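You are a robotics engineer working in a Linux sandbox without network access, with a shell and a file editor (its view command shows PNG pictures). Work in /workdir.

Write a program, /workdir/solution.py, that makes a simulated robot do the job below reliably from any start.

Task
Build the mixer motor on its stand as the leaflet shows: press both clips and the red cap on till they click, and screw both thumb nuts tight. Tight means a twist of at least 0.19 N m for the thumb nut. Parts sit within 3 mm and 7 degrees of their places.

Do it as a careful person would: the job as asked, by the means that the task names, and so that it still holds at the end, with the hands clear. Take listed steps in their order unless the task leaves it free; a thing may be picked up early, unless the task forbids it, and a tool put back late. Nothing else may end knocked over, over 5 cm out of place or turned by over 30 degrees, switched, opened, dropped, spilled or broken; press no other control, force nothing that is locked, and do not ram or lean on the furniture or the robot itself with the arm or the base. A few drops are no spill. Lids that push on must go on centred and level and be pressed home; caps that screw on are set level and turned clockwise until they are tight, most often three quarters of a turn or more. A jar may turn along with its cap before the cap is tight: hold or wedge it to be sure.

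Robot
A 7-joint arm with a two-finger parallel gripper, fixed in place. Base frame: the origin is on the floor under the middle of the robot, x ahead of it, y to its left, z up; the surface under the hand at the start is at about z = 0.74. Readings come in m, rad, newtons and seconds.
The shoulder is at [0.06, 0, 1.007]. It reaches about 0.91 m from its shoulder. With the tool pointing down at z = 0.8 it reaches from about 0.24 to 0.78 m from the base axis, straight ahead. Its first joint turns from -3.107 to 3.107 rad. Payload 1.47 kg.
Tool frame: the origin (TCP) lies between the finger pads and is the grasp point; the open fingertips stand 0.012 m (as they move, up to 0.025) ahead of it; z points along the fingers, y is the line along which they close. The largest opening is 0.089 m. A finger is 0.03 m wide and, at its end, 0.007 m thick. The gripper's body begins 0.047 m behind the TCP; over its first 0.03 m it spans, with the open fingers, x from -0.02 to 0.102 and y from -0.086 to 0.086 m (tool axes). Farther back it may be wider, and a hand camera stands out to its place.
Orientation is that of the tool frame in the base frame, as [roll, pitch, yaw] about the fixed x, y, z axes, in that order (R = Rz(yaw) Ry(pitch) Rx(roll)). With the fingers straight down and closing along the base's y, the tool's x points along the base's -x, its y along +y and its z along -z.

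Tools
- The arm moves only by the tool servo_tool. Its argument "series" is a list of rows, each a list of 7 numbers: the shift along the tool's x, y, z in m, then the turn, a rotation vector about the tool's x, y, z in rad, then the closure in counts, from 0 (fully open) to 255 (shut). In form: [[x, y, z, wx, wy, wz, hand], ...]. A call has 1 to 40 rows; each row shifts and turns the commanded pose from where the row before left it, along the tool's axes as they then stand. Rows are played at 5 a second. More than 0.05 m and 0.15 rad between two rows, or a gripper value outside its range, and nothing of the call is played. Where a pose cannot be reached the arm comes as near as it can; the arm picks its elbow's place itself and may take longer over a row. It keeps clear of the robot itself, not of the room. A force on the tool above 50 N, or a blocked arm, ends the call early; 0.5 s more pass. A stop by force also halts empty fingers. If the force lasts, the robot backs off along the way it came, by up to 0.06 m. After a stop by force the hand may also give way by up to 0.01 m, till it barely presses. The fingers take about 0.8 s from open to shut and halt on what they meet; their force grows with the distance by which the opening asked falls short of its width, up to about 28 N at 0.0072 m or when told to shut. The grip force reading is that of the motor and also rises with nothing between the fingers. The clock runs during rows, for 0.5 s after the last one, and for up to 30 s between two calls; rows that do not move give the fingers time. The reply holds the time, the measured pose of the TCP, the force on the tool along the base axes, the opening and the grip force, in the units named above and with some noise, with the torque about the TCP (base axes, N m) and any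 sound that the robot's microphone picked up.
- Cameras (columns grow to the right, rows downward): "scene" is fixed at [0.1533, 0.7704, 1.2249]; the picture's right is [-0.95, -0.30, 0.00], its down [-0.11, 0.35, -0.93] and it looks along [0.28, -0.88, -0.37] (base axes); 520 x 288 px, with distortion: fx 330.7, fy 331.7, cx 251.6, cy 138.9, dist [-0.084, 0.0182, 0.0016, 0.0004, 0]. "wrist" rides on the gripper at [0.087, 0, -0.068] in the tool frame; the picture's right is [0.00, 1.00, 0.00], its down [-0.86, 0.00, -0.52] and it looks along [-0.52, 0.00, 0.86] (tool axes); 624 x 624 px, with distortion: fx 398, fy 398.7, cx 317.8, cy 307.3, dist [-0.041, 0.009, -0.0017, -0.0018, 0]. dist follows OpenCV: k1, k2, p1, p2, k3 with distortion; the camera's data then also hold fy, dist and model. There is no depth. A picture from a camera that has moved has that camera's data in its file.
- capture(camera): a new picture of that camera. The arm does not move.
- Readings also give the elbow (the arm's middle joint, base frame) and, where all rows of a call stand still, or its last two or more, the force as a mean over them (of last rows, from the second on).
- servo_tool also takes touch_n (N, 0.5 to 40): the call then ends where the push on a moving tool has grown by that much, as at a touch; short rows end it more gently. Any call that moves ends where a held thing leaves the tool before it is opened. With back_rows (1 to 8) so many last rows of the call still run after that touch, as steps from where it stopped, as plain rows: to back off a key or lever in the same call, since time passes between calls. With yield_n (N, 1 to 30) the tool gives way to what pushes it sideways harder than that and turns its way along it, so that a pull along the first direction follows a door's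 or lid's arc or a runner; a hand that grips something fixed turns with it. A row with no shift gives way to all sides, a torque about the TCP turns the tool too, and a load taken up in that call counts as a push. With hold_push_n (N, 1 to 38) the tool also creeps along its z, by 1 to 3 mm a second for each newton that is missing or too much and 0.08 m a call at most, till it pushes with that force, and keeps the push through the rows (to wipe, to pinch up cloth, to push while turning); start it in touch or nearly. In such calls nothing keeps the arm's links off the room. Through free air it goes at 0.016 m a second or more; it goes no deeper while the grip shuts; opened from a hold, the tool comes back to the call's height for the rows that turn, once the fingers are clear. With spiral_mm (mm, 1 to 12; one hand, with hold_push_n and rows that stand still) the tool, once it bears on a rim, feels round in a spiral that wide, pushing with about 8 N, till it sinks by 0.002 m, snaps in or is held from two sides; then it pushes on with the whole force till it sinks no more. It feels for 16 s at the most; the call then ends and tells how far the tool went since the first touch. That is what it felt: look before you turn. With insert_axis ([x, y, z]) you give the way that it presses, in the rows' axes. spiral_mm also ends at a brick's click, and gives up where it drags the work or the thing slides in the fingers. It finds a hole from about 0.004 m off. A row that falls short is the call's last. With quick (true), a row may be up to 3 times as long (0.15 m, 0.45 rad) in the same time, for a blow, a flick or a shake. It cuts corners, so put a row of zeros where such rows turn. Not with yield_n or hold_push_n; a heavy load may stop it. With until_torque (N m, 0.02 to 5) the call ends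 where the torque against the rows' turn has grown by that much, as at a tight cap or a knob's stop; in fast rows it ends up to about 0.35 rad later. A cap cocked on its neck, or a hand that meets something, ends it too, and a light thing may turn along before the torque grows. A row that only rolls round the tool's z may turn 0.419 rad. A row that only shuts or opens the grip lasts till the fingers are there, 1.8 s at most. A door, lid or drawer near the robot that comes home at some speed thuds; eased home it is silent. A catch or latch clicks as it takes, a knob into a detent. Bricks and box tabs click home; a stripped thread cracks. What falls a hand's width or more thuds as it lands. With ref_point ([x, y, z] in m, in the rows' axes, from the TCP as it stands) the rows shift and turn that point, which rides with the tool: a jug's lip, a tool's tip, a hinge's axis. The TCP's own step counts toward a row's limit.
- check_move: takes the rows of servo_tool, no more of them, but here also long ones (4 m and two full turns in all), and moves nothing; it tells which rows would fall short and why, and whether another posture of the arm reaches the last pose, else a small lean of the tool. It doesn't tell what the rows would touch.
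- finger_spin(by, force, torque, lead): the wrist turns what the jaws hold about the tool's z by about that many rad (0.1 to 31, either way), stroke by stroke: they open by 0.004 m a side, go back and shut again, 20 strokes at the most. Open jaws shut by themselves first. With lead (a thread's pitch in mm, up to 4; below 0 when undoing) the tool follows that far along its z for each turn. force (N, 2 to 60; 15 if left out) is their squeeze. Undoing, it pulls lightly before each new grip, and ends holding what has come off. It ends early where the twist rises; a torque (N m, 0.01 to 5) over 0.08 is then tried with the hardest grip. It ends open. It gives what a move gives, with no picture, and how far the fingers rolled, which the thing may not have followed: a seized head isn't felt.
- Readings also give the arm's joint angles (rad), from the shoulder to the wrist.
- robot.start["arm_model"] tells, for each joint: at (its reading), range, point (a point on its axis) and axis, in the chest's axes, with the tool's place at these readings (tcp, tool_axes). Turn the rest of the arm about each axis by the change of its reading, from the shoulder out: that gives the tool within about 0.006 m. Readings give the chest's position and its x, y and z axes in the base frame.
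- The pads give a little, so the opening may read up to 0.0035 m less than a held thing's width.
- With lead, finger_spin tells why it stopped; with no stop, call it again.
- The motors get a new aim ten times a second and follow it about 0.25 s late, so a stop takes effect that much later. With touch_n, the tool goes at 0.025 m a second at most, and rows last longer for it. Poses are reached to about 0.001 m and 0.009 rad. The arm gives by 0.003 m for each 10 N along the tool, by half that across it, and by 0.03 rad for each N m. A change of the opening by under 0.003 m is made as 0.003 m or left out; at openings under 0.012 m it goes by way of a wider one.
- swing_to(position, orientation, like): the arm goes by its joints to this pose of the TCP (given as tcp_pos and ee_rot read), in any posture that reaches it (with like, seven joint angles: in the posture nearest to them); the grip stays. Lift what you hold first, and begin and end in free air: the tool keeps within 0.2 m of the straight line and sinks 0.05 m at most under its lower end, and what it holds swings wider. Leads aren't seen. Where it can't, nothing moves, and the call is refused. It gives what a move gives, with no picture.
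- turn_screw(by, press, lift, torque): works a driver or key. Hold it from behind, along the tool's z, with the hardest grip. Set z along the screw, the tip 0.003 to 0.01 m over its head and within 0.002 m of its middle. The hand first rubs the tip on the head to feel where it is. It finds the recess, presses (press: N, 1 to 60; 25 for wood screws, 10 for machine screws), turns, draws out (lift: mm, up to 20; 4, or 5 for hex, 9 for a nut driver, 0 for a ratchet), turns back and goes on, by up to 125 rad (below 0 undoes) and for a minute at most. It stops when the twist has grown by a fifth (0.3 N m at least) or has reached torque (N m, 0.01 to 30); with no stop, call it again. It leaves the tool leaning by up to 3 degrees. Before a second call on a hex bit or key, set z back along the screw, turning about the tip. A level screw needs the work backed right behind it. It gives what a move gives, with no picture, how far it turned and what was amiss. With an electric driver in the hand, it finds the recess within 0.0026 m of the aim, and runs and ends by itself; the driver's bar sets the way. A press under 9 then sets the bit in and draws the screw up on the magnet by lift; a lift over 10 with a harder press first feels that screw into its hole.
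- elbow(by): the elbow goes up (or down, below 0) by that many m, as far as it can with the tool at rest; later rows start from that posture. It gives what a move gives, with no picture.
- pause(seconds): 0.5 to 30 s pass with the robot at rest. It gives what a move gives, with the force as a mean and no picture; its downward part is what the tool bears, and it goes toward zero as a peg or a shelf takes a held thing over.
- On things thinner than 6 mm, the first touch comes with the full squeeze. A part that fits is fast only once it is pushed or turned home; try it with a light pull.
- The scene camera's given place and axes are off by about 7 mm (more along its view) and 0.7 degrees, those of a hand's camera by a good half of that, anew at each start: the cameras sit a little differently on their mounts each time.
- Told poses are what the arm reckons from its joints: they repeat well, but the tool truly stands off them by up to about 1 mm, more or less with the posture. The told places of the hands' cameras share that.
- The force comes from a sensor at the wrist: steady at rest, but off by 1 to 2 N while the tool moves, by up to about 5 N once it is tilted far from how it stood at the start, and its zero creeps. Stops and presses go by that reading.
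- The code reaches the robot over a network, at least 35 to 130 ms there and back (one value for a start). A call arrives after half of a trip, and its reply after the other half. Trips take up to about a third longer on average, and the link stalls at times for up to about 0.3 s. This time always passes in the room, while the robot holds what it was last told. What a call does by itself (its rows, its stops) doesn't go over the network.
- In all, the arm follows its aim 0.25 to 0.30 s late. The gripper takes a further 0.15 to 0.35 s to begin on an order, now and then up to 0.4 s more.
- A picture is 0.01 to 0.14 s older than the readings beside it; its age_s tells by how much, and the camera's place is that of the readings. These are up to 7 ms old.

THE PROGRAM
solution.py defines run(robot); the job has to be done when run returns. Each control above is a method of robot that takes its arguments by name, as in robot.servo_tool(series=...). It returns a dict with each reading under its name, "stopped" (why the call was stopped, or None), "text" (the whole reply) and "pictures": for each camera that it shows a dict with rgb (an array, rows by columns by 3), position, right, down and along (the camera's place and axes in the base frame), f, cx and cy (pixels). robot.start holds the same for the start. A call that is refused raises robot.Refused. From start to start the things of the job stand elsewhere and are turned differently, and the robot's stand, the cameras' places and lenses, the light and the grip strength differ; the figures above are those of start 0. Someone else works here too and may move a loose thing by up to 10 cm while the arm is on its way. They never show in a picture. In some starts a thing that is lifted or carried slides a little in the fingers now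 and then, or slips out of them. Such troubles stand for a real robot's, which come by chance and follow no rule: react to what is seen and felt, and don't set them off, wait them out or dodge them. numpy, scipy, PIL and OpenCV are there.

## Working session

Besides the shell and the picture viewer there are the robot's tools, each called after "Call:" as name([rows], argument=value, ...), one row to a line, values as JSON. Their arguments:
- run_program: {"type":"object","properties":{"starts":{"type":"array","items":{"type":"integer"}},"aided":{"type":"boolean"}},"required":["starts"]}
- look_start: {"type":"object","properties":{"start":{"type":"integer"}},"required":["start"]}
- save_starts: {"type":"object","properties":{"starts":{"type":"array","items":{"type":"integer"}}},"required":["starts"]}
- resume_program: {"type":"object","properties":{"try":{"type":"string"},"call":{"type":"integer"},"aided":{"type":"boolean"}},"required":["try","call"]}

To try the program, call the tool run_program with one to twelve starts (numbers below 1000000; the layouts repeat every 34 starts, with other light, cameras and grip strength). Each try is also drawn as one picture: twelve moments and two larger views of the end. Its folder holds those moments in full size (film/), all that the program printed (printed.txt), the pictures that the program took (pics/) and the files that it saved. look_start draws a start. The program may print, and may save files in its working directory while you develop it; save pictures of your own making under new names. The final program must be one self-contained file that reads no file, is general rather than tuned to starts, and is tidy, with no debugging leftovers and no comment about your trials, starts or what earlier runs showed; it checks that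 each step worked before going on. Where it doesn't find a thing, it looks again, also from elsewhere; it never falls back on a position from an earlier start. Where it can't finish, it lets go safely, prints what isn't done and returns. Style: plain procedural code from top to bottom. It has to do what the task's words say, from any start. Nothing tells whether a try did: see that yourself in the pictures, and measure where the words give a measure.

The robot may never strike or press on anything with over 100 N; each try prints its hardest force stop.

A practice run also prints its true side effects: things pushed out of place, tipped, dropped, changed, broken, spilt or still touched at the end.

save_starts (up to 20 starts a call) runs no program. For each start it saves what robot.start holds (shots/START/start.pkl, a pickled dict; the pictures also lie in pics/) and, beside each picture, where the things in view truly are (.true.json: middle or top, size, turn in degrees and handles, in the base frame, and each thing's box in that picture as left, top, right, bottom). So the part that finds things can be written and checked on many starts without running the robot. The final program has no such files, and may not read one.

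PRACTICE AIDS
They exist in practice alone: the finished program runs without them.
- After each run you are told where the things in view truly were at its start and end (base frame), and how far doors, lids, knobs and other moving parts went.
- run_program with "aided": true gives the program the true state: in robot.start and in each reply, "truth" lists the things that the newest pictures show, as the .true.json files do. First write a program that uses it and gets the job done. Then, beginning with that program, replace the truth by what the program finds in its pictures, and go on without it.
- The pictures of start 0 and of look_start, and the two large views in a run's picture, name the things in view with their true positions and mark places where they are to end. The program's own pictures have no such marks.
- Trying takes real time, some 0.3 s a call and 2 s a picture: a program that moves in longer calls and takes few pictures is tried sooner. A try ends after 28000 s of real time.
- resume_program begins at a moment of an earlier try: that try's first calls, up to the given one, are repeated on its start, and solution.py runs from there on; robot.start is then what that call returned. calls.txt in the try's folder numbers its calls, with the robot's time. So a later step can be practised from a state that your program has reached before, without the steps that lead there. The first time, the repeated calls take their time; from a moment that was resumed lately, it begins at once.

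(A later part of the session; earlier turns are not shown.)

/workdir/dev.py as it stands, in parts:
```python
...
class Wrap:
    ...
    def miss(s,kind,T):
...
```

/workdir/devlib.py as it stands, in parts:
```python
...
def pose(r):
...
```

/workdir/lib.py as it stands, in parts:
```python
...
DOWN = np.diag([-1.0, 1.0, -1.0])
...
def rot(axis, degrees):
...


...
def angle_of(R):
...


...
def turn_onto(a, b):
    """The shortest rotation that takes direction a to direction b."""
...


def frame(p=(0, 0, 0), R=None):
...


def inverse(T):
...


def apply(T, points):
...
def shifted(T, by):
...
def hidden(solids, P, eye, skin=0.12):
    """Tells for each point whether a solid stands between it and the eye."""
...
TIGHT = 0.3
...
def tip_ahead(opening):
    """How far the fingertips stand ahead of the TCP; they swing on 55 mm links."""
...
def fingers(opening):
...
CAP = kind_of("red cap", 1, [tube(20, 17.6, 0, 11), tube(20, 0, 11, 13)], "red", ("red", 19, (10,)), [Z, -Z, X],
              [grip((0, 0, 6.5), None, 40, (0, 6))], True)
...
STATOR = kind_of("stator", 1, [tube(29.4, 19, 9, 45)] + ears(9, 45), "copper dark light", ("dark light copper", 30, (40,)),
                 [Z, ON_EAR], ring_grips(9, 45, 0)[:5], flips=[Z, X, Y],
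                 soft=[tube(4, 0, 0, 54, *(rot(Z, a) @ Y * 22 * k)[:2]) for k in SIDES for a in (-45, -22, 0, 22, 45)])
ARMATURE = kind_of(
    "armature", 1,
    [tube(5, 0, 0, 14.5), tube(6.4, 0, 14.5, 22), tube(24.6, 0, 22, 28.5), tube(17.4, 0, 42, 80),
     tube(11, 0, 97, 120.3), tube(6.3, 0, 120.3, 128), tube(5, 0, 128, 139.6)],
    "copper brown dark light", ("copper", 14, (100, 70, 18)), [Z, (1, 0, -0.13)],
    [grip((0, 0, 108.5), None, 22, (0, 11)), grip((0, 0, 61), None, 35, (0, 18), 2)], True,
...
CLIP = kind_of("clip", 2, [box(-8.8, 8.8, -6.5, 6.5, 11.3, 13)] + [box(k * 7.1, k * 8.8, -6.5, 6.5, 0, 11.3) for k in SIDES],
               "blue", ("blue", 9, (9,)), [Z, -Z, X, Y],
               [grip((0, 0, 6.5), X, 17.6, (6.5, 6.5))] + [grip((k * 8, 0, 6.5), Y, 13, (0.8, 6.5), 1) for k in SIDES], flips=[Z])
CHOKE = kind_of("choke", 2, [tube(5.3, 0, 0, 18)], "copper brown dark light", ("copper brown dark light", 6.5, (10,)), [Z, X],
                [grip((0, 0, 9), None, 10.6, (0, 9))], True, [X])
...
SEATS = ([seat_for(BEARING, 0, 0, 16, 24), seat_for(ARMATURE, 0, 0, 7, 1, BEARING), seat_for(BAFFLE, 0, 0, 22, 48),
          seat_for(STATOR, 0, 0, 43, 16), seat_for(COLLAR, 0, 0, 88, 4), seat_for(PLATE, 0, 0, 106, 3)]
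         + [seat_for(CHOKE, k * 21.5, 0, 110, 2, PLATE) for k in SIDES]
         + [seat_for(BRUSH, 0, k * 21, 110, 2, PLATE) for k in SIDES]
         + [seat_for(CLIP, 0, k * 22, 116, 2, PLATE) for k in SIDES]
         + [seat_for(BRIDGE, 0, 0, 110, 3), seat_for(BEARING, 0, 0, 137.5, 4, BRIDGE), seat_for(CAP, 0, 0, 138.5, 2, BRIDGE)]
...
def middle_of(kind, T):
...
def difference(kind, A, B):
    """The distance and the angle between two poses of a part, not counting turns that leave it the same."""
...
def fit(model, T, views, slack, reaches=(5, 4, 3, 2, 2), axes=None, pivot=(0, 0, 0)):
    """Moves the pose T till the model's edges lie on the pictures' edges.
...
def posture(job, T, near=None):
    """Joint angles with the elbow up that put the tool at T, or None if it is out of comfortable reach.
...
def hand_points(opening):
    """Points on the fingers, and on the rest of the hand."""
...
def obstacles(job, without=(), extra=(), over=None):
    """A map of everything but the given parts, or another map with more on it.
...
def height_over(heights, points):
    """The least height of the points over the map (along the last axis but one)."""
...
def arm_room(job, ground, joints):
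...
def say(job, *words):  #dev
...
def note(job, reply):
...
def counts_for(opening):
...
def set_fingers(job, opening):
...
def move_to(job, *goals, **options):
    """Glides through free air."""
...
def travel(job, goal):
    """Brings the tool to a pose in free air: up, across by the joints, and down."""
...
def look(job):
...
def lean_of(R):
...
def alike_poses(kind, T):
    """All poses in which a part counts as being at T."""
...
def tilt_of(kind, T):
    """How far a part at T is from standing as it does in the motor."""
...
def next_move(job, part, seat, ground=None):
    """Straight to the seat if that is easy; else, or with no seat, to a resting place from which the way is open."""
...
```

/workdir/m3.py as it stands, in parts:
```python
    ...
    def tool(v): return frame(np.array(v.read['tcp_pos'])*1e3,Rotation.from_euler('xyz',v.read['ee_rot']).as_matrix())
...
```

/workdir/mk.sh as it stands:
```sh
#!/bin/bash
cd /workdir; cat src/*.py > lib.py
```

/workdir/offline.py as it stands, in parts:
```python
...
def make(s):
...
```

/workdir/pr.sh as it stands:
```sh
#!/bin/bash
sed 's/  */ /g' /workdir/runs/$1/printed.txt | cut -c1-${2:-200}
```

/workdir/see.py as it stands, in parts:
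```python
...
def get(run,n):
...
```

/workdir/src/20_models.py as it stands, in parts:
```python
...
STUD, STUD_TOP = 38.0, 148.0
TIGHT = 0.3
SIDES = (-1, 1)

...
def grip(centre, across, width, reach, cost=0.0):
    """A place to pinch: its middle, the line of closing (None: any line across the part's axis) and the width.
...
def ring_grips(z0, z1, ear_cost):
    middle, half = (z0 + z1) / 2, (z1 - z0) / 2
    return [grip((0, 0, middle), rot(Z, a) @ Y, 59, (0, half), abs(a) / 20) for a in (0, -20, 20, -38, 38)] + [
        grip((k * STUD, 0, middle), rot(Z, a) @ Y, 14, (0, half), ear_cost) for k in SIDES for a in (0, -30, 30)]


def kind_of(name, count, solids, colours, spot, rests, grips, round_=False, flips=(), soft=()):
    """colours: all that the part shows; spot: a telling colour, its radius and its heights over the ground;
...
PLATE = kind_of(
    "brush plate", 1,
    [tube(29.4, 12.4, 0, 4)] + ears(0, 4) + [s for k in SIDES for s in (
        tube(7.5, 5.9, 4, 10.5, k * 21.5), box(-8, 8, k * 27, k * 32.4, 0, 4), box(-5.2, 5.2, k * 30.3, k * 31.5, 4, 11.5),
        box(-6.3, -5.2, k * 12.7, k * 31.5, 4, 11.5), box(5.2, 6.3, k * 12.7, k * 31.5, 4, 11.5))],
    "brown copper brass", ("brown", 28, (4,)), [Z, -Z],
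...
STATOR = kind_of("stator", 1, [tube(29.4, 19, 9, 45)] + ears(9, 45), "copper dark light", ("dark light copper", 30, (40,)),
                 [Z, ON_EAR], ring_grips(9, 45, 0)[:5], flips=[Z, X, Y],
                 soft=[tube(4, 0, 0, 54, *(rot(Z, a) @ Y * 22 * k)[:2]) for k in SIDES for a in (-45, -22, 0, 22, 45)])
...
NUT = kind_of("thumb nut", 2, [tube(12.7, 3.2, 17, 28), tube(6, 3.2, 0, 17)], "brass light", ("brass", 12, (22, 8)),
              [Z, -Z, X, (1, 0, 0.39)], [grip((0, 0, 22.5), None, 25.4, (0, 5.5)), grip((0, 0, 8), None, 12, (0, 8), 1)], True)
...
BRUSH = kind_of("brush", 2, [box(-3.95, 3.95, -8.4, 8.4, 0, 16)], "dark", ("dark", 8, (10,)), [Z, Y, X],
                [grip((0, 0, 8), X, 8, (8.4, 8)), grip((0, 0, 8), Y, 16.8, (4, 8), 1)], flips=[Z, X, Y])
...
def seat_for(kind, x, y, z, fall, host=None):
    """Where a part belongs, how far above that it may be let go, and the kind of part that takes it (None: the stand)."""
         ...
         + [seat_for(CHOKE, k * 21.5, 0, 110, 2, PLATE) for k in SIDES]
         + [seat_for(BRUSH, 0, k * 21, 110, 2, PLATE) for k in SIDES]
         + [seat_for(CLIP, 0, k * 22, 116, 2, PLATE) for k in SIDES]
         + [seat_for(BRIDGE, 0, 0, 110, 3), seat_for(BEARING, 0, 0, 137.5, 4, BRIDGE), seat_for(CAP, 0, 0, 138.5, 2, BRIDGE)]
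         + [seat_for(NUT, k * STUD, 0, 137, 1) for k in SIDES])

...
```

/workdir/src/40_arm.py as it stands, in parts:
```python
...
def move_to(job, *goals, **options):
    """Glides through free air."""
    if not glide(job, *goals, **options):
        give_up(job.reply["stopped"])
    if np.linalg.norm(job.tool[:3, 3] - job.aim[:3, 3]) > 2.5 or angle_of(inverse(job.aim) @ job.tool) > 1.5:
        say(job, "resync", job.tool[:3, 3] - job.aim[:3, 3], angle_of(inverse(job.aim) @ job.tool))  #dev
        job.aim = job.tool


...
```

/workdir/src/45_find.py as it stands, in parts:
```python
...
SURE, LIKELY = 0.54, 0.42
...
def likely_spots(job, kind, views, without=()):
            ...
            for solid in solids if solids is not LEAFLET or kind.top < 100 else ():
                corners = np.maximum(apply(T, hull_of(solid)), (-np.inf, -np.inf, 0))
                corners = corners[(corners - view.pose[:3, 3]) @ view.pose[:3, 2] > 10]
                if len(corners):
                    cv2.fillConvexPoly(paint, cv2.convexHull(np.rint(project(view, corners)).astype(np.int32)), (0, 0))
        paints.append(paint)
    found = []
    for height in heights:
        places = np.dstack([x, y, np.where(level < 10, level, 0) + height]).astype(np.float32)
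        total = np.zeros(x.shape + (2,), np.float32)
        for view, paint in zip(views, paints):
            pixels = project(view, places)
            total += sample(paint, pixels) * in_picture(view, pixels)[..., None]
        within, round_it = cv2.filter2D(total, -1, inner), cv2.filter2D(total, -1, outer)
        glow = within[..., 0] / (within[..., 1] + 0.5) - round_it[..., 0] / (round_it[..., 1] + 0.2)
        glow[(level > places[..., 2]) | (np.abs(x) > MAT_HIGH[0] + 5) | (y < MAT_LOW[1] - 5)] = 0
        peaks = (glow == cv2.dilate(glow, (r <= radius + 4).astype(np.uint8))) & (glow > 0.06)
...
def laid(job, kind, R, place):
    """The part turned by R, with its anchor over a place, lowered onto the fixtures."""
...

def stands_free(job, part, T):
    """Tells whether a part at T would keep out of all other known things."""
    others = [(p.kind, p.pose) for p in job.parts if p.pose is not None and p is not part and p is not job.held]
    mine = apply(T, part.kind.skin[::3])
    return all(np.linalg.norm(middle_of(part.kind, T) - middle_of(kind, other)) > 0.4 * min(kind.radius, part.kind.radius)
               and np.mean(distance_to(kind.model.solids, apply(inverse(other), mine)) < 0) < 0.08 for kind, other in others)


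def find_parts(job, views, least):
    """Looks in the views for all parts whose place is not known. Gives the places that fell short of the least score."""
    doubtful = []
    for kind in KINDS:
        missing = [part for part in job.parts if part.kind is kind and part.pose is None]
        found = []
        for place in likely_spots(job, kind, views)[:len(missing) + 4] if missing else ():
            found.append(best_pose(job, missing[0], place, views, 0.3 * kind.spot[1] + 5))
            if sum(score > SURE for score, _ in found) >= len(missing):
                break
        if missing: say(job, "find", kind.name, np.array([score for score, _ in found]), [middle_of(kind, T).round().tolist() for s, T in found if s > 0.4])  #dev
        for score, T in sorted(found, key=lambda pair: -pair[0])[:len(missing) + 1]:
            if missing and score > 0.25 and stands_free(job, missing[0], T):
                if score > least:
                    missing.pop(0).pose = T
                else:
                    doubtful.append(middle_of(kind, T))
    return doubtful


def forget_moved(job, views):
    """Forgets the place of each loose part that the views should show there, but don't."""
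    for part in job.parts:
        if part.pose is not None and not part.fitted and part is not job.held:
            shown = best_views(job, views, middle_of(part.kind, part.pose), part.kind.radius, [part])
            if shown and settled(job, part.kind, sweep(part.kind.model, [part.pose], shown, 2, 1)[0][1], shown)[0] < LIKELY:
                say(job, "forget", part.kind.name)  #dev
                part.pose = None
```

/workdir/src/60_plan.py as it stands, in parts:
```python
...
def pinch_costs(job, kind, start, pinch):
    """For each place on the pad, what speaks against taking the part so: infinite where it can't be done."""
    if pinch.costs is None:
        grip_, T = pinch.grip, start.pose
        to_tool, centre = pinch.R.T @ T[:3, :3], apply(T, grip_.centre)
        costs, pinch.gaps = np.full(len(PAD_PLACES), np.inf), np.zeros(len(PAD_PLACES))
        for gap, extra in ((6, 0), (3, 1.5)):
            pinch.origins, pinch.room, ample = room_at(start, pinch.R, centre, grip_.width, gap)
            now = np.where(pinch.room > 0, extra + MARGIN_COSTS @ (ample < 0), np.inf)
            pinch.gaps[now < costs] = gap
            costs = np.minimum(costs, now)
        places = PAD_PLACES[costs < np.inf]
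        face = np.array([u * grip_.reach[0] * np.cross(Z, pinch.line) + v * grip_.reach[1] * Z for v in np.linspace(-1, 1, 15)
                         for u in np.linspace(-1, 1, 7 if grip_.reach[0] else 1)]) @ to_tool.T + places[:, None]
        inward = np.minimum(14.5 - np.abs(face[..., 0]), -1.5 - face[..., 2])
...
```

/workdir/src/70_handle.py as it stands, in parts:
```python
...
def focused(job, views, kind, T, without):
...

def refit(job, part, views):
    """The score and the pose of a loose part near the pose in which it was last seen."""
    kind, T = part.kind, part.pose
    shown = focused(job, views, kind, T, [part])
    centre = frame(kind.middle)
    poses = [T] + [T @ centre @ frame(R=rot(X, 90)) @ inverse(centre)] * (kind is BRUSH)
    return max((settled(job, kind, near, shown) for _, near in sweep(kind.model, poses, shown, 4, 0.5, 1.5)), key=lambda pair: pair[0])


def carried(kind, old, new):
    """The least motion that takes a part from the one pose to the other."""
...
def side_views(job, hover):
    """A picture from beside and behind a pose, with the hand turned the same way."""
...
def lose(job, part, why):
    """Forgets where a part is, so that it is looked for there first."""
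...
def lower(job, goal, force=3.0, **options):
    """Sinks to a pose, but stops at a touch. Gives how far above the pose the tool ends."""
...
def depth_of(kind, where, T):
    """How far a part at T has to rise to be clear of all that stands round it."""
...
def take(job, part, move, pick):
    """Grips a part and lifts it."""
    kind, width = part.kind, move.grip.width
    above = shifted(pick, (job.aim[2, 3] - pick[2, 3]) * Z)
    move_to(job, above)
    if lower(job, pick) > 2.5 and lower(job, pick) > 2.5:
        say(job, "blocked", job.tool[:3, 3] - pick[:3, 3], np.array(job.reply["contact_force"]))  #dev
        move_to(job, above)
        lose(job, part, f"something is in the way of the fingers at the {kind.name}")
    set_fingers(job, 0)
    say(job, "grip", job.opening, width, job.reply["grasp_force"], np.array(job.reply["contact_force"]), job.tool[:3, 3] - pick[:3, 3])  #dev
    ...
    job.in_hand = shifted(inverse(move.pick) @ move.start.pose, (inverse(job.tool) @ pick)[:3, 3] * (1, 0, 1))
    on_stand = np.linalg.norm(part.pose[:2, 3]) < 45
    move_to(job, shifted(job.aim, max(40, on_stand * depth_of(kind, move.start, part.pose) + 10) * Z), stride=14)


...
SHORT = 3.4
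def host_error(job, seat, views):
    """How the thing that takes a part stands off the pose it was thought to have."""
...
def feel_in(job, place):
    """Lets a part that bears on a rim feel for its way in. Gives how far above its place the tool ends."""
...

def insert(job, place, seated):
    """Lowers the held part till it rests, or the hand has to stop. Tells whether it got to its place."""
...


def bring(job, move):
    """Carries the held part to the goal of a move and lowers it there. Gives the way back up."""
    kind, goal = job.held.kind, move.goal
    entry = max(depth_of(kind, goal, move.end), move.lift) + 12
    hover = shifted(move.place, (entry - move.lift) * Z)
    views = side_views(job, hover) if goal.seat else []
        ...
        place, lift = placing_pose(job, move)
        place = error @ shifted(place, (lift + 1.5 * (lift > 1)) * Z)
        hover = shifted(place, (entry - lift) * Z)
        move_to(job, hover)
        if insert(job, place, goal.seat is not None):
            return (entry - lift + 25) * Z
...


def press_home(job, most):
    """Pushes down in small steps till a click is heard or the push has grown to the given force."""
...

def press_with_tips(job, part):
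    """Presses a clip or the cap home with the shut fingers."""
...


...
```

View /workdir/tmp/see.png

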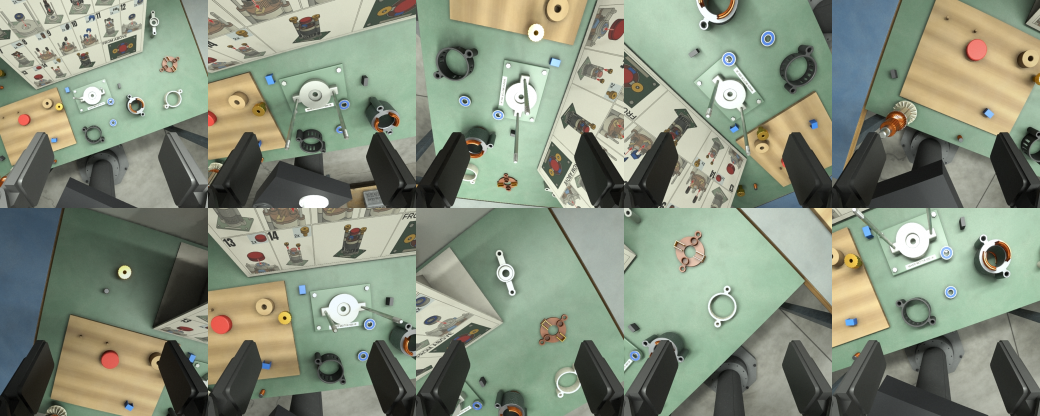

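```bash
cd /workdir && export OMP_NUM_THREADS=1 && sed -i 's/np.where(level < 10, level, 0)/np.where(level < 13, level, 0)/' src/45_find.py && sed -i 's/ \& (level < 10)/ \& (level < 13)/' src/60_plan.py && ./mk.sh && ./pr.sh 019_start4 170 | grep -A22 -E "^\[89 " | tail -19; ./pr.sh 019_start9 150 | grep -A4 -E "^\[351 .*PLAN"; python see.py 019_start4 121:stator 019_start9 351:bearing:28 194:choke:16 2>&1 | tail -1; ls runs/019_start4/v | sort -n | tail -22 | tr '\n' ' '
```

```text
[98 155s] resync [0.6 1.01 2.79] 0.24
 [99] servo_tool {'stopped in row 1': 'the held thing left the tool; the commanded pose is now the measured one'}
Trying again: the stator has slipped.
[106 168s] find red cap [] []
[106 168s] find stator [0.72] [[182.0, -79.0, 30.0]]
[106 168s] find clip [] []
[118 182s] forget choke
[118 182s] find red cap [] []
[118 182s] find clip [0. 0.35 0. ] []
[118 182s] find choke [0. 0.61] [[204.0, -77.0, 11.0]]
[118 182s] PLAN collar 1.32 w 59 lean 0 0 lift 0.0 [ 306. -160. 0.]
[121 191s] refit 0.72 [0.45 1.39] [ 274.38 -110.95 9.34] 1.39 T[1.1,-0.9,0.8]
[123 194s] refit 0.67 [0.28 0.11] [ 274.64 -111.13 9.6 ] 0.0 T[0.8,-0.7,0.6]
[126 198s] grip 58.7 59 27.4 [-0.1 -0.5 -0.4] [-0.52 0.07 0.63]
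[131 203s] hold 0.56 0.56 [ 0.1 -0.05 -0.1 ] -0.72 T[1.,-1.2,0.5]
[133 206s] set 0.72 True [-0.16 -0.06] [ 305.75 -160.05 0.71]
Trying again: no way was found to take the stator.
Trying again: no way was found to take the stator.
Trying again: no way was found to take the stator.
[351 448s] PLAN bearing 7.28 w 26 lean 10 3 lift 2.53 seat
[354 452s] refit 0.0 [119.21 7.04] [ 0.08 -0.57 26. ] 0.0 T[0.3,-0.4,-4.8]
Trying again: the bearing is no longer where it was.
[361 462s] find bearing [0. 0. 0. 0. 0.] []
[373 476s] find bearing [] []
FileNotFoundError: [Errno 2] No such file or directory: '/workdir/runs/019_start9/v/194.pkl'
61.pkl 66.pkl 68.pkl 71.pkl 73.pkl 80.pkl 82.pkl 87.pkl 89.pkl 92.pkl 94.pkl 104.pkl 106.pkl 108.pkl 110.pkl 112.pkl 114.pkl 116.pkl 118.pkl 121.pkl 123.pkl 131.pkl 
```

```bash
cd /workdir && export OMP_NUM_THREADS=1 && python see.py 019_start4 121:stator:60 019_start9 351:bearing-:28 192:choke:16 2>&1 | tail -1; grep -E "^\[(9[5-9]|10[0-2])\]" runs/019_start4/log.txt | cut -c1-150
```

```text
[95] servo_tool 1  t=149.6 rt=207 p=[0.5496, 0.1172, 0.828] F=[0.1, -0.2, -0.2] M=[0.04, 0.0, 0.0] w=0.07 g=0.0 q=[0.26, 0.298, -0.026, 2.089, 0.014, 
[96] servo_tool 1 {'touch_n': 3.0} t=151.5 rt=208 p=[0.5496, 0.1173, 0.7961] F=[-0.2, -0.4, -0.1] M=[0.07, -0.03, 0.0] w=0.07 g=0.0 q=[0.262, 0.363, -
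[97] servo_tool 1  t=153.5 rt=210 p=[0.5492, 0.1174, 0.7962] F=[-0.4, 0.2, 0.0] M=[0.06, -0.09, 0.03] w=0.0587 g=27.2 q=[0.262, 0.363, -0.026, 2.105, 
[98] servo_tool 3  t=154.8 rt=211 p=[0.5506, 0.1178, 0.839] F=[-0.2, -0.2, -0.4] M=[0.03, -0.04, -0.01] w=0.0592 g=0.0 q=[0.265, 0.281, -0.031, 2.079,
[99] servo_tool 2  t=155.7 rt=212 p=[0.5496, 0.1174, 0.8444] F=[0.3, -0.3, 0.1] M=[0.06, 0.02, 0.0] w=0.0 g=2.0 q=[0.265, 0.269, -0.031, 2.077, 0.016,
[100] pause  {'seconds': 1} t=157.3 rt=213 p=[0.5493, 0.1173, 0.8448] F=[-0.2, -0.1, 0.0] M=[0.03, -0.03, -0.01] w=0.0 g=21.7 q=[0.267, 0.267, -0.033,
[101] servo_tool 1  t=158.2 rt=213 p=[0.5493, 0.1173, 0.8448] F=[-0.3, -0.2, 0.0] M=[0.04, -0.05, -0.01] w=0.0 g=22.1 q=[0.267, 0.267, -0.033, 2.077, 
[102] servo_tool 1  t=160.0 rt=214 p=[0.5493, 0.1173, 0.8448] F=[-0.3, -0.3, 0.0] M=[0.05, -0.05, -0.01] w=0.0884 g=0.1 q=[0.267, 0.267, -0.033, 2.077
```

View /workdir/tmp/see.png

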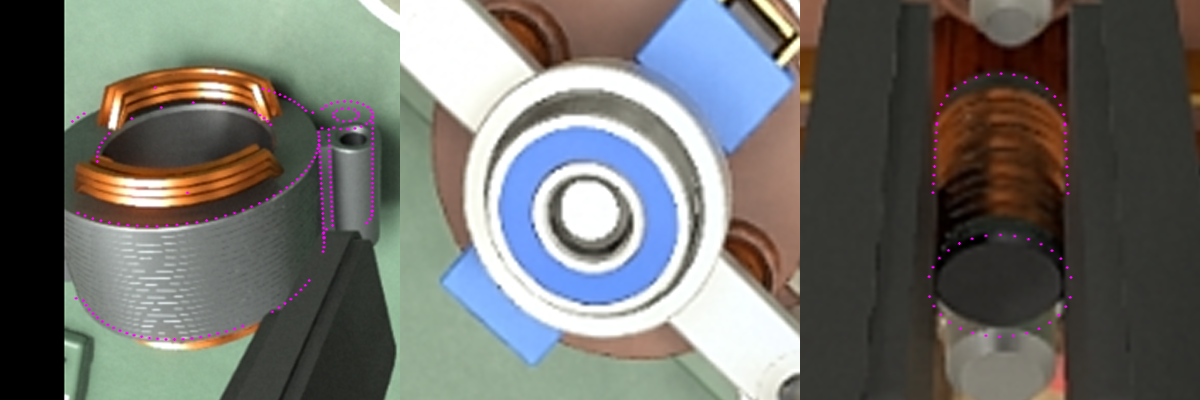

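```bash
cd /workdir && export OMP_NUM_THREADS=1
grep -E "^\[(96[0-9]|97[0-3])\] finger" runs/019_start3/log.txt | cut -c260-520; ./pr.sh 019_start3 250 | grep -E "\] spin" ; python - <<'E'
from see import *
np.set_printoptions(suppress=True,linewidth=200,precision=1)
job,v=get('019_start4',121)
p=[p for p in job.parts if p.kind is STATOR][0]; print(tilt_of(STATOR,p.pose),p.pose[2,:3],middle_of(STATOR,p.pose),[t for t in v.truth if 'stator' in t['name']])
for q in job.parts:
    if q.kind is CHOKE and q.pose[0,3]>100: q.pose=None
m=next_move(job,p,SEATS[3]); print(m and (m.cost,lean_of(m.pick),lean_of(m.place),m.lift))
E
```

```text
ud', 'fingers rolled': 1.571, 'strokes': 2}
[968 1410s] spin 1.57 [-19.02 0.97 141.87] the grip shut on nothing
89.99999986586786 [ 0.6  0.8 -0. ] [181.5 -79.1  29.8] [{'name': 'wound stator', 'centre': [0.589, 0.084, 0.769], 'size': [0.09, 0.059, 0.054], 'yaw': -117.0, 'tilt': 90, 'foot_top_z': [0.725, 0.814]}]Traceback (most recent call last):
  File "<stdin>", line 6, in <module>
TypeError: 'NoneType' object is not subscriptable
```

```bash
cd /workdir && export OMP_NUM_THREADS=1 && python - <<'E'
def sub(path,a,b):
    s=open(path).read(); assert s.count(a)>=1,(path,a); open(path,'w').write(s.replace(a,b,1))
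M='src/20_models.py'
sub(M,'for a in (0, -20, 20, -38, 38)] + [','for a in (0, -20, 20, -38, 38, -54, 54)] + [')
sub(M,'for k in SIDES for a in (0, -30, 30)]\n\n\ndef kind_of','for k in SIDES for a in (0, -30, 30, -54, 54)]\n\n\ndef kind_of')
sub(M,'ring_grips(9, 45, 0)[:5]','ring_grips(9, 45, 0)[:7]')
sub(M,'seat_for(BRUSH, 0, k * 21, 110, 2, PLATE)','seat_for(BRUSH, 0, k * 20.6, 110, 2, PLATE)')
sub(M,'seat_for(NUT, k * STUD, 0, 137, 1)','seat_for(NUT, k * STUD, 0, 137.5, 1)')
sub(M,'TIGHT = 0.3\n','TIGHT, THREAD = 0.3, 8.0\n')
P='src/60_plan.py'
sub(P,'for gap, extra in ((6, 0), (3, 1.5)):','for gap, extra in [(6, 0), (3, 1.5)] + [(11, 1)] * int(grip_.width == 59 and tilt_of(kind, T) > 45):')
sub('src/40_arm.py','job.aim[:3, 3]) > 2.5 or','job.aim[:3, 3]) > 1.7 or')
F='src/45_find.py'
sub(F,'[0][1], shown)[0] < LIKELY:','[0][1], shown)[0] < 0.3:')
s=open(F).read(); i=s.index('def stands_free'); j=s.index('def find_parts')
s=s[:i]+'''def stands_free(job, part, T):
    """Tells whether a part at T would be neither in nor under another known part."""
    others = [(p.kind, p.pose) for p in job.parts if p.pose is not None and p is not part and p is not job.held]
    mine = apply(T, part.kind.skin[::3])
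    return all(np.linalg.norm(middle_of(part.kind, T) - middle_of(kind, other)) > 0.4 * min(kind.radius, part.kind.radius)
               and np.mean(hidden(kind.model.solids, apply(inverse(other), mine), apply(inverse(other), T[:3, 3] + 9999 * Z))) < 0.3
               for kind, other in others)


'''+s[j:]
open(F,'w').write(s)
E
./mk.sh; cat > lying.py <<'E'
"""planner on each kind in each rest, in free space"""
from offline import *
def one(a):
    si,ri,(x,y),yaw=a; job=make(2); seat=SEATS[si]; k=seat.kind
    job.parts=[Record(kind=s.kind,pose=s.pose,fitted=True,doubts=0,moves=0) for s in SEATS[:si]]
    p=Record(kind=k,pose=laid(job,k,rot(Z,yaw)@turn_onto(k.rests[ri],Z),np.array([x,y,0.])),fitted=False,doubts=0,moves=0); job.parts.append(p)
    t=time.process_time(); txt=''
    for n in range(5):
        m=next_move(job,p,seat)
        if not m: txt+=f'FAIL(t{tilt_of(k,p.pose):.0f})'; break
        txt+=f'c{m.cost:.0f}w{m.grip.width:.0f}L{lean_of(m.pick):.0f}>{lean_of(m.place):.0f},'; p.pose=m.goal.pose; job.aim=m.place
        if m.goal.seat: break
    else: txt+='LOOP'
    return txt+f'{time.process_time()-t:.0f}s'
if __name__=='__main__':
    from multiprocessing import Pool
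    pool=Pool(2); cases=[((180,-80),10),((180,-80),100),((-300,-30),200),((-300,-30),310),((330,100),55)]
    for si in [int(a) for a in sys.argv[1:]] or (0,1,2,3,4,5,6,8,10,12,13,14,15):
        k=SEATS[si].kind
        for ri in range(1,len(k.rests)):
            print(k.name,k.rests[ri].round(1),pool.map(one,[(si,ri,c,y) for c,y in cases],1),flush=True)
E
timeout 560 python lying.py 1 2 3 4 5 12
```

```text
armature [ 1.   0.  -0.1] ['c12w22L40>57,0s', 'c13w22L40>57,0s', 'c12w22L50>47,0s', 'FAIL(t97)0s', 'c12w22L40>57,0s']
air baffle [0.6 0.8 0. ] ['c16w59L50>40,c6w59L0>0,3s', 'c15w59L50>40,c6w59L0>0,3s', 'c16w59L50>40,c6w59L0>0,3s', 'c15w59L50>40,c6w59L0>0,3s', 'c16w59L50>40,c6w59L0>0,3s']
stator [0.6 0.8 0. ] ['c17w59L55>35,c3w59L0>0,1s', 'c17w59L55>35,c3w59L0>0,1s', 'c16w59L55>35,c3w59L0>0,1s', 'FAIL(t90)1s', 'FAIL(t90)1s']
collar [0.6 0.8 0. ] ['c16w59L50>40,c2w59L0>0,1s', 'c15w59L50>40,c2w59L0>0,1s', 'c15w59L40>50,c2w59L0>0,1s', 'c15w59L50>40,c2w59L0>0,1s', 'c15w59L40>50,c2w59L0>0,1s']
brush plate [-0. -0. -1.] ['FAIL(t180)2s', 'FAIL(t180)2s', 'FAIL(t180)2s', 'FAIL(t180)2s', 'FAIL(t180)2s']
bridge [-0. -0. -1.] ['FAIL(t180)3s', 'FAIL(t180)3s', 'FAIL(t180)3s', 'FAIL(t180)3s', 'FAIL(t180)3s']
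bridge [ 0.   0.9 -0.4] ['FAIL(t112)0s', 'FAIL(t112)0s', 'FAIL(t112)0s', 'FAIL(t112)0s', 'FAIL(t112)0s']
```

```bash
cd /workdir && export OMP_NUM_THREADS=1
python - <<'E'
def sub(path,a,b):
    s=open(path).read(); assert s.count(a)>=1,(path,a); open(path,'w').write(s.replace(a,b,1))
H='src/70_handle.py'
sub(H,'''    centre = frame(kind.middle)
    poses = [T] +''','''    if on_motor(kind, T):
        return fit(kind.model, T, shown, (2, 2, 2, 8, 8, 8), pivot=kind.middle)[::-1]
    centre = frame(kind.middle)
    poses = [T] +''')
sub(H,'''def refit(job''','''def on_motor(kind, T):
    middle = middle_of(kind, T)
    return np.linalg.norm(middle[:2]) < 48 and middle[2] > 17


def refit(job''')
sub(H,'''    on_stand = np.linalg.norm(part.pose[:2, 3]) < 45
    move_to(job, shifted(job.aim, max(40, on_stand * depth_of(kind, move.start, part.pose) + 10) * Z), stride=14)''',
'''    move_to(job, shifted(job.aim, max(40, on_motor(kind, part.pose) * depth_of(kind, move.start, part.pose) + 10) * Z), stride=14)''')
s=open(H).read(); i=s.index('def insert(job'); j=s.index('def bring(job')
s=s[:i]+'''def insert(job, place, seat):
    """Lowers the held part till it rests, or the hand has to stop. Tells whether it got to its place."""
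    bottom = place[2, 3] - 2
    short = lower(job, shifted(place, -2 * Z)) - 2
    say(job, "set", short, bool(job.reply["stopped"]), (job.tool[:3, 3] - place[:3, 3])[:2], (job.tool @ job.in_hand)[:3, 3])  #dev
    if not seat:
        return short < SHORT + 2
    if short > SHORT - 1 or seat.kind is NUT:
        lower(job, shifted(job.aim, (bottom - job.aim[2, 3]) * Z), 7, yield_n=1.5)
        job.aim, short = job.tool, job.tool[2, 3] - place[2, 3]
        say(job, "yield", short, bool(job.reply["stopped"]), (job.tool[:3, 3] - place[:3, 3])[:2], np.array(job.reply["contact_force"]))  #dev
    return short < SHORT or feel_in(job, place) < SHORT


'''+s[j:]
open(H,'w').write(s)
sub(H,'''    entry = max(depth_of(kind, goal, move.end), move.lift) + 12
''','''    proud = THREAD if goal.seat and kind is NUT else 0
    entry = max(depth_of(kind, goal, move.end), move.lift) + 12
''')
sub(H,'''        place = error @ shifted(place, (lift + 1.5 * (lift > 1)) * Z)
''','''        lift = max(lift, proud)
        place = error @ shifted(place, lift * Z)
''')
sub(H,'if insert(job, place, goal.seat is not None):','if insert(job, place, goal.seat):')
s=open(H).read(); i=s.index('def press_with_tips'); 
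s=s[:i]+'''def over_motor(job, part, point, turns, opening):
    """Brings the hand, pointing down, 30 mm over the pose that has its fingertips at a point. Gives that pose, or None."""
    ground = obstacles(job, [part])
    points = np.vstack(hand_points(round(opening)))
    for yaw, aside in sorted(turns, key=lambda turn: angle_of(job.aim[:3, :3].T @ rot(Z, turn[0]) @ DOWN)):
        T = frame(point + aside + tip_ahead(opening) * Z, rot(Z, yaw) @ DOWN)
        joints = posture(job, T)
        if joints is not None and arm_room(job, ground, joints) > 0 and height_over(ground(3), apply(T, points)) > -2:
            set_fingers(job, opening)
            travel(job, shifted(T, 30 * Z))
            return T


def press_with_tips(job, part, force):
    """Pushes a part down with the shut fingers. Tells whether it clicked."""
    top = apply(part.pose, part.kind.top * Z)
    outward = np.sign(top[1]) * Y * 8 * (part.kind is CLIP)
    T = over_motor(job, part, top, [(0, 0), (180, 0), (90, outward), (270, outward)], 0)
    if T is None:
        return False
    clicked = lower(job, shifted(T, -5 * Z)) < 12 and press_home(job, force)
    move_to(job, shifted(job.aim, 45 * Z), stride=20)
    return clicked


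def screw_down(job, seat):
    """Turns the nut between the fingers till the twist reaches TIGHT. Tells whether it did."""
    for _ in range(5):
        reply = note(job, job.robot.finger_spin(by=31, torque=TIGHT, lead=1.0))
        job.aim, job.closure = job.tool, counts_for(job.opening)
        say(job, "spin", reply.get("fingers rolled"), job.tool[:3, 3], reply["stopped"])  #dev
        if reply["stopped"] or job.tool[2, 3] - tip_ahead(job.opening) < seat.pose[2, 3] + 15:
            break
    return "torque asked for" in str(reply["stopped"])


def tighten(job, part, seat):
    """Takes hold of a nut that is on its stud and screws it down. Tells whether it is tight."""
    T = over_motor(job, part, np.r_[seat.pose[:2, 3], part.pose[2, 3] + 20.5], [(yaw, 0) for yaw in range(0, 360, 30)], 38)
    if T is None:
        return False
    tight = lower(job, T) < 2.5 and screw_down(job, seat)
    move_to(job, shifted(job.aim, 45 * Z), stride=20)
    return tight


def seen_in_seat(job, part, seat):
    """Looks at a part that was let go over its seat. Tells whether it sits there; if not, notes where it is."""
    kind, views = part.kind, [look(job)] + side_views(job, job.aim)
    error = np.eye(4) if kind is ARMATURE else host_error(job, seat, views)
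    home = carried(kind, seat.pose, seat.pose) @ min(alike_poses(kind, seat.pose), key=lambda T: angle_of(inverse(T) @ part.pose))
    shown = focused(job, views, kind, home, [part])
    match = fit(kind.model, error @ home, shown, (0.7, 0.7, 1, 1, 1, 1), (4, 3, 2, 2))[1]
    T, best = max((fit(kind.model, shifted(error @ home, up * Z), shown, (1.5, 1.5, 3, 8, 8, 3), (5, 4, 3, 2, 2, 2))
                   for up in (0, 3, 6, 10)), key=lambda pair: pair[1])
    distance, angle = difference(kind, inverse(error) @ T, home)
    say(job, "inspect", match, best, (inverse(error) @ T)[:3, 3] - home[:3, 3], angle, "true", job.robot.miss(kind, home))  #dev
    seated = match > 0.3 and (best < match + 0.1 or distance < 4 and angle < 6)
    part.pose = home if seated else T
    if not seated and best < 0.4:
        lose(job, part, f"the {kind.name} is not in its place")
    return seated


def put(job, part, move):
    """Sets the held part down at the goal of a move; in its seat, also makes it fast and checks it."""
    kind, seat = part.kind, move.goal.seat
    up = bring(job, move)
    if hasattr(job.robot, "hook"): job.robot.hook(job, part, move)  #dev
    job.held, part.pose = None, move.end
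    fast = not seat or kind not in (CLIP, CAP, NUT) or (screw_down(job, seat) if kind is NUT else press_home(job, 24))
    set_fingers(job, move.grip.width + 6)
    move_to(job, shifted(job.aim, up), stride=20)
    for _ in range(3 if seat else 0):
        seated = seen_in_seat(job, part, seat)
        part.fitted = seated and fast
        distance, angle = difference(kind, part.pose, seat.pose)
        if part.fitted or distance > 4 + THREAD or angle > 20:
            break
        fast = tighten(job, part, seat) if kind is NUT else press_with_tips(job, part, 12 if fast else 36) or fast
'''
s=s.replace("home = carried(kind, seat.pose, seat.pose) @ min(","home = min(")
open(H,'w').write(s)
E
./mk.sh; python -c "import lib"
```

```text
(no output)
```

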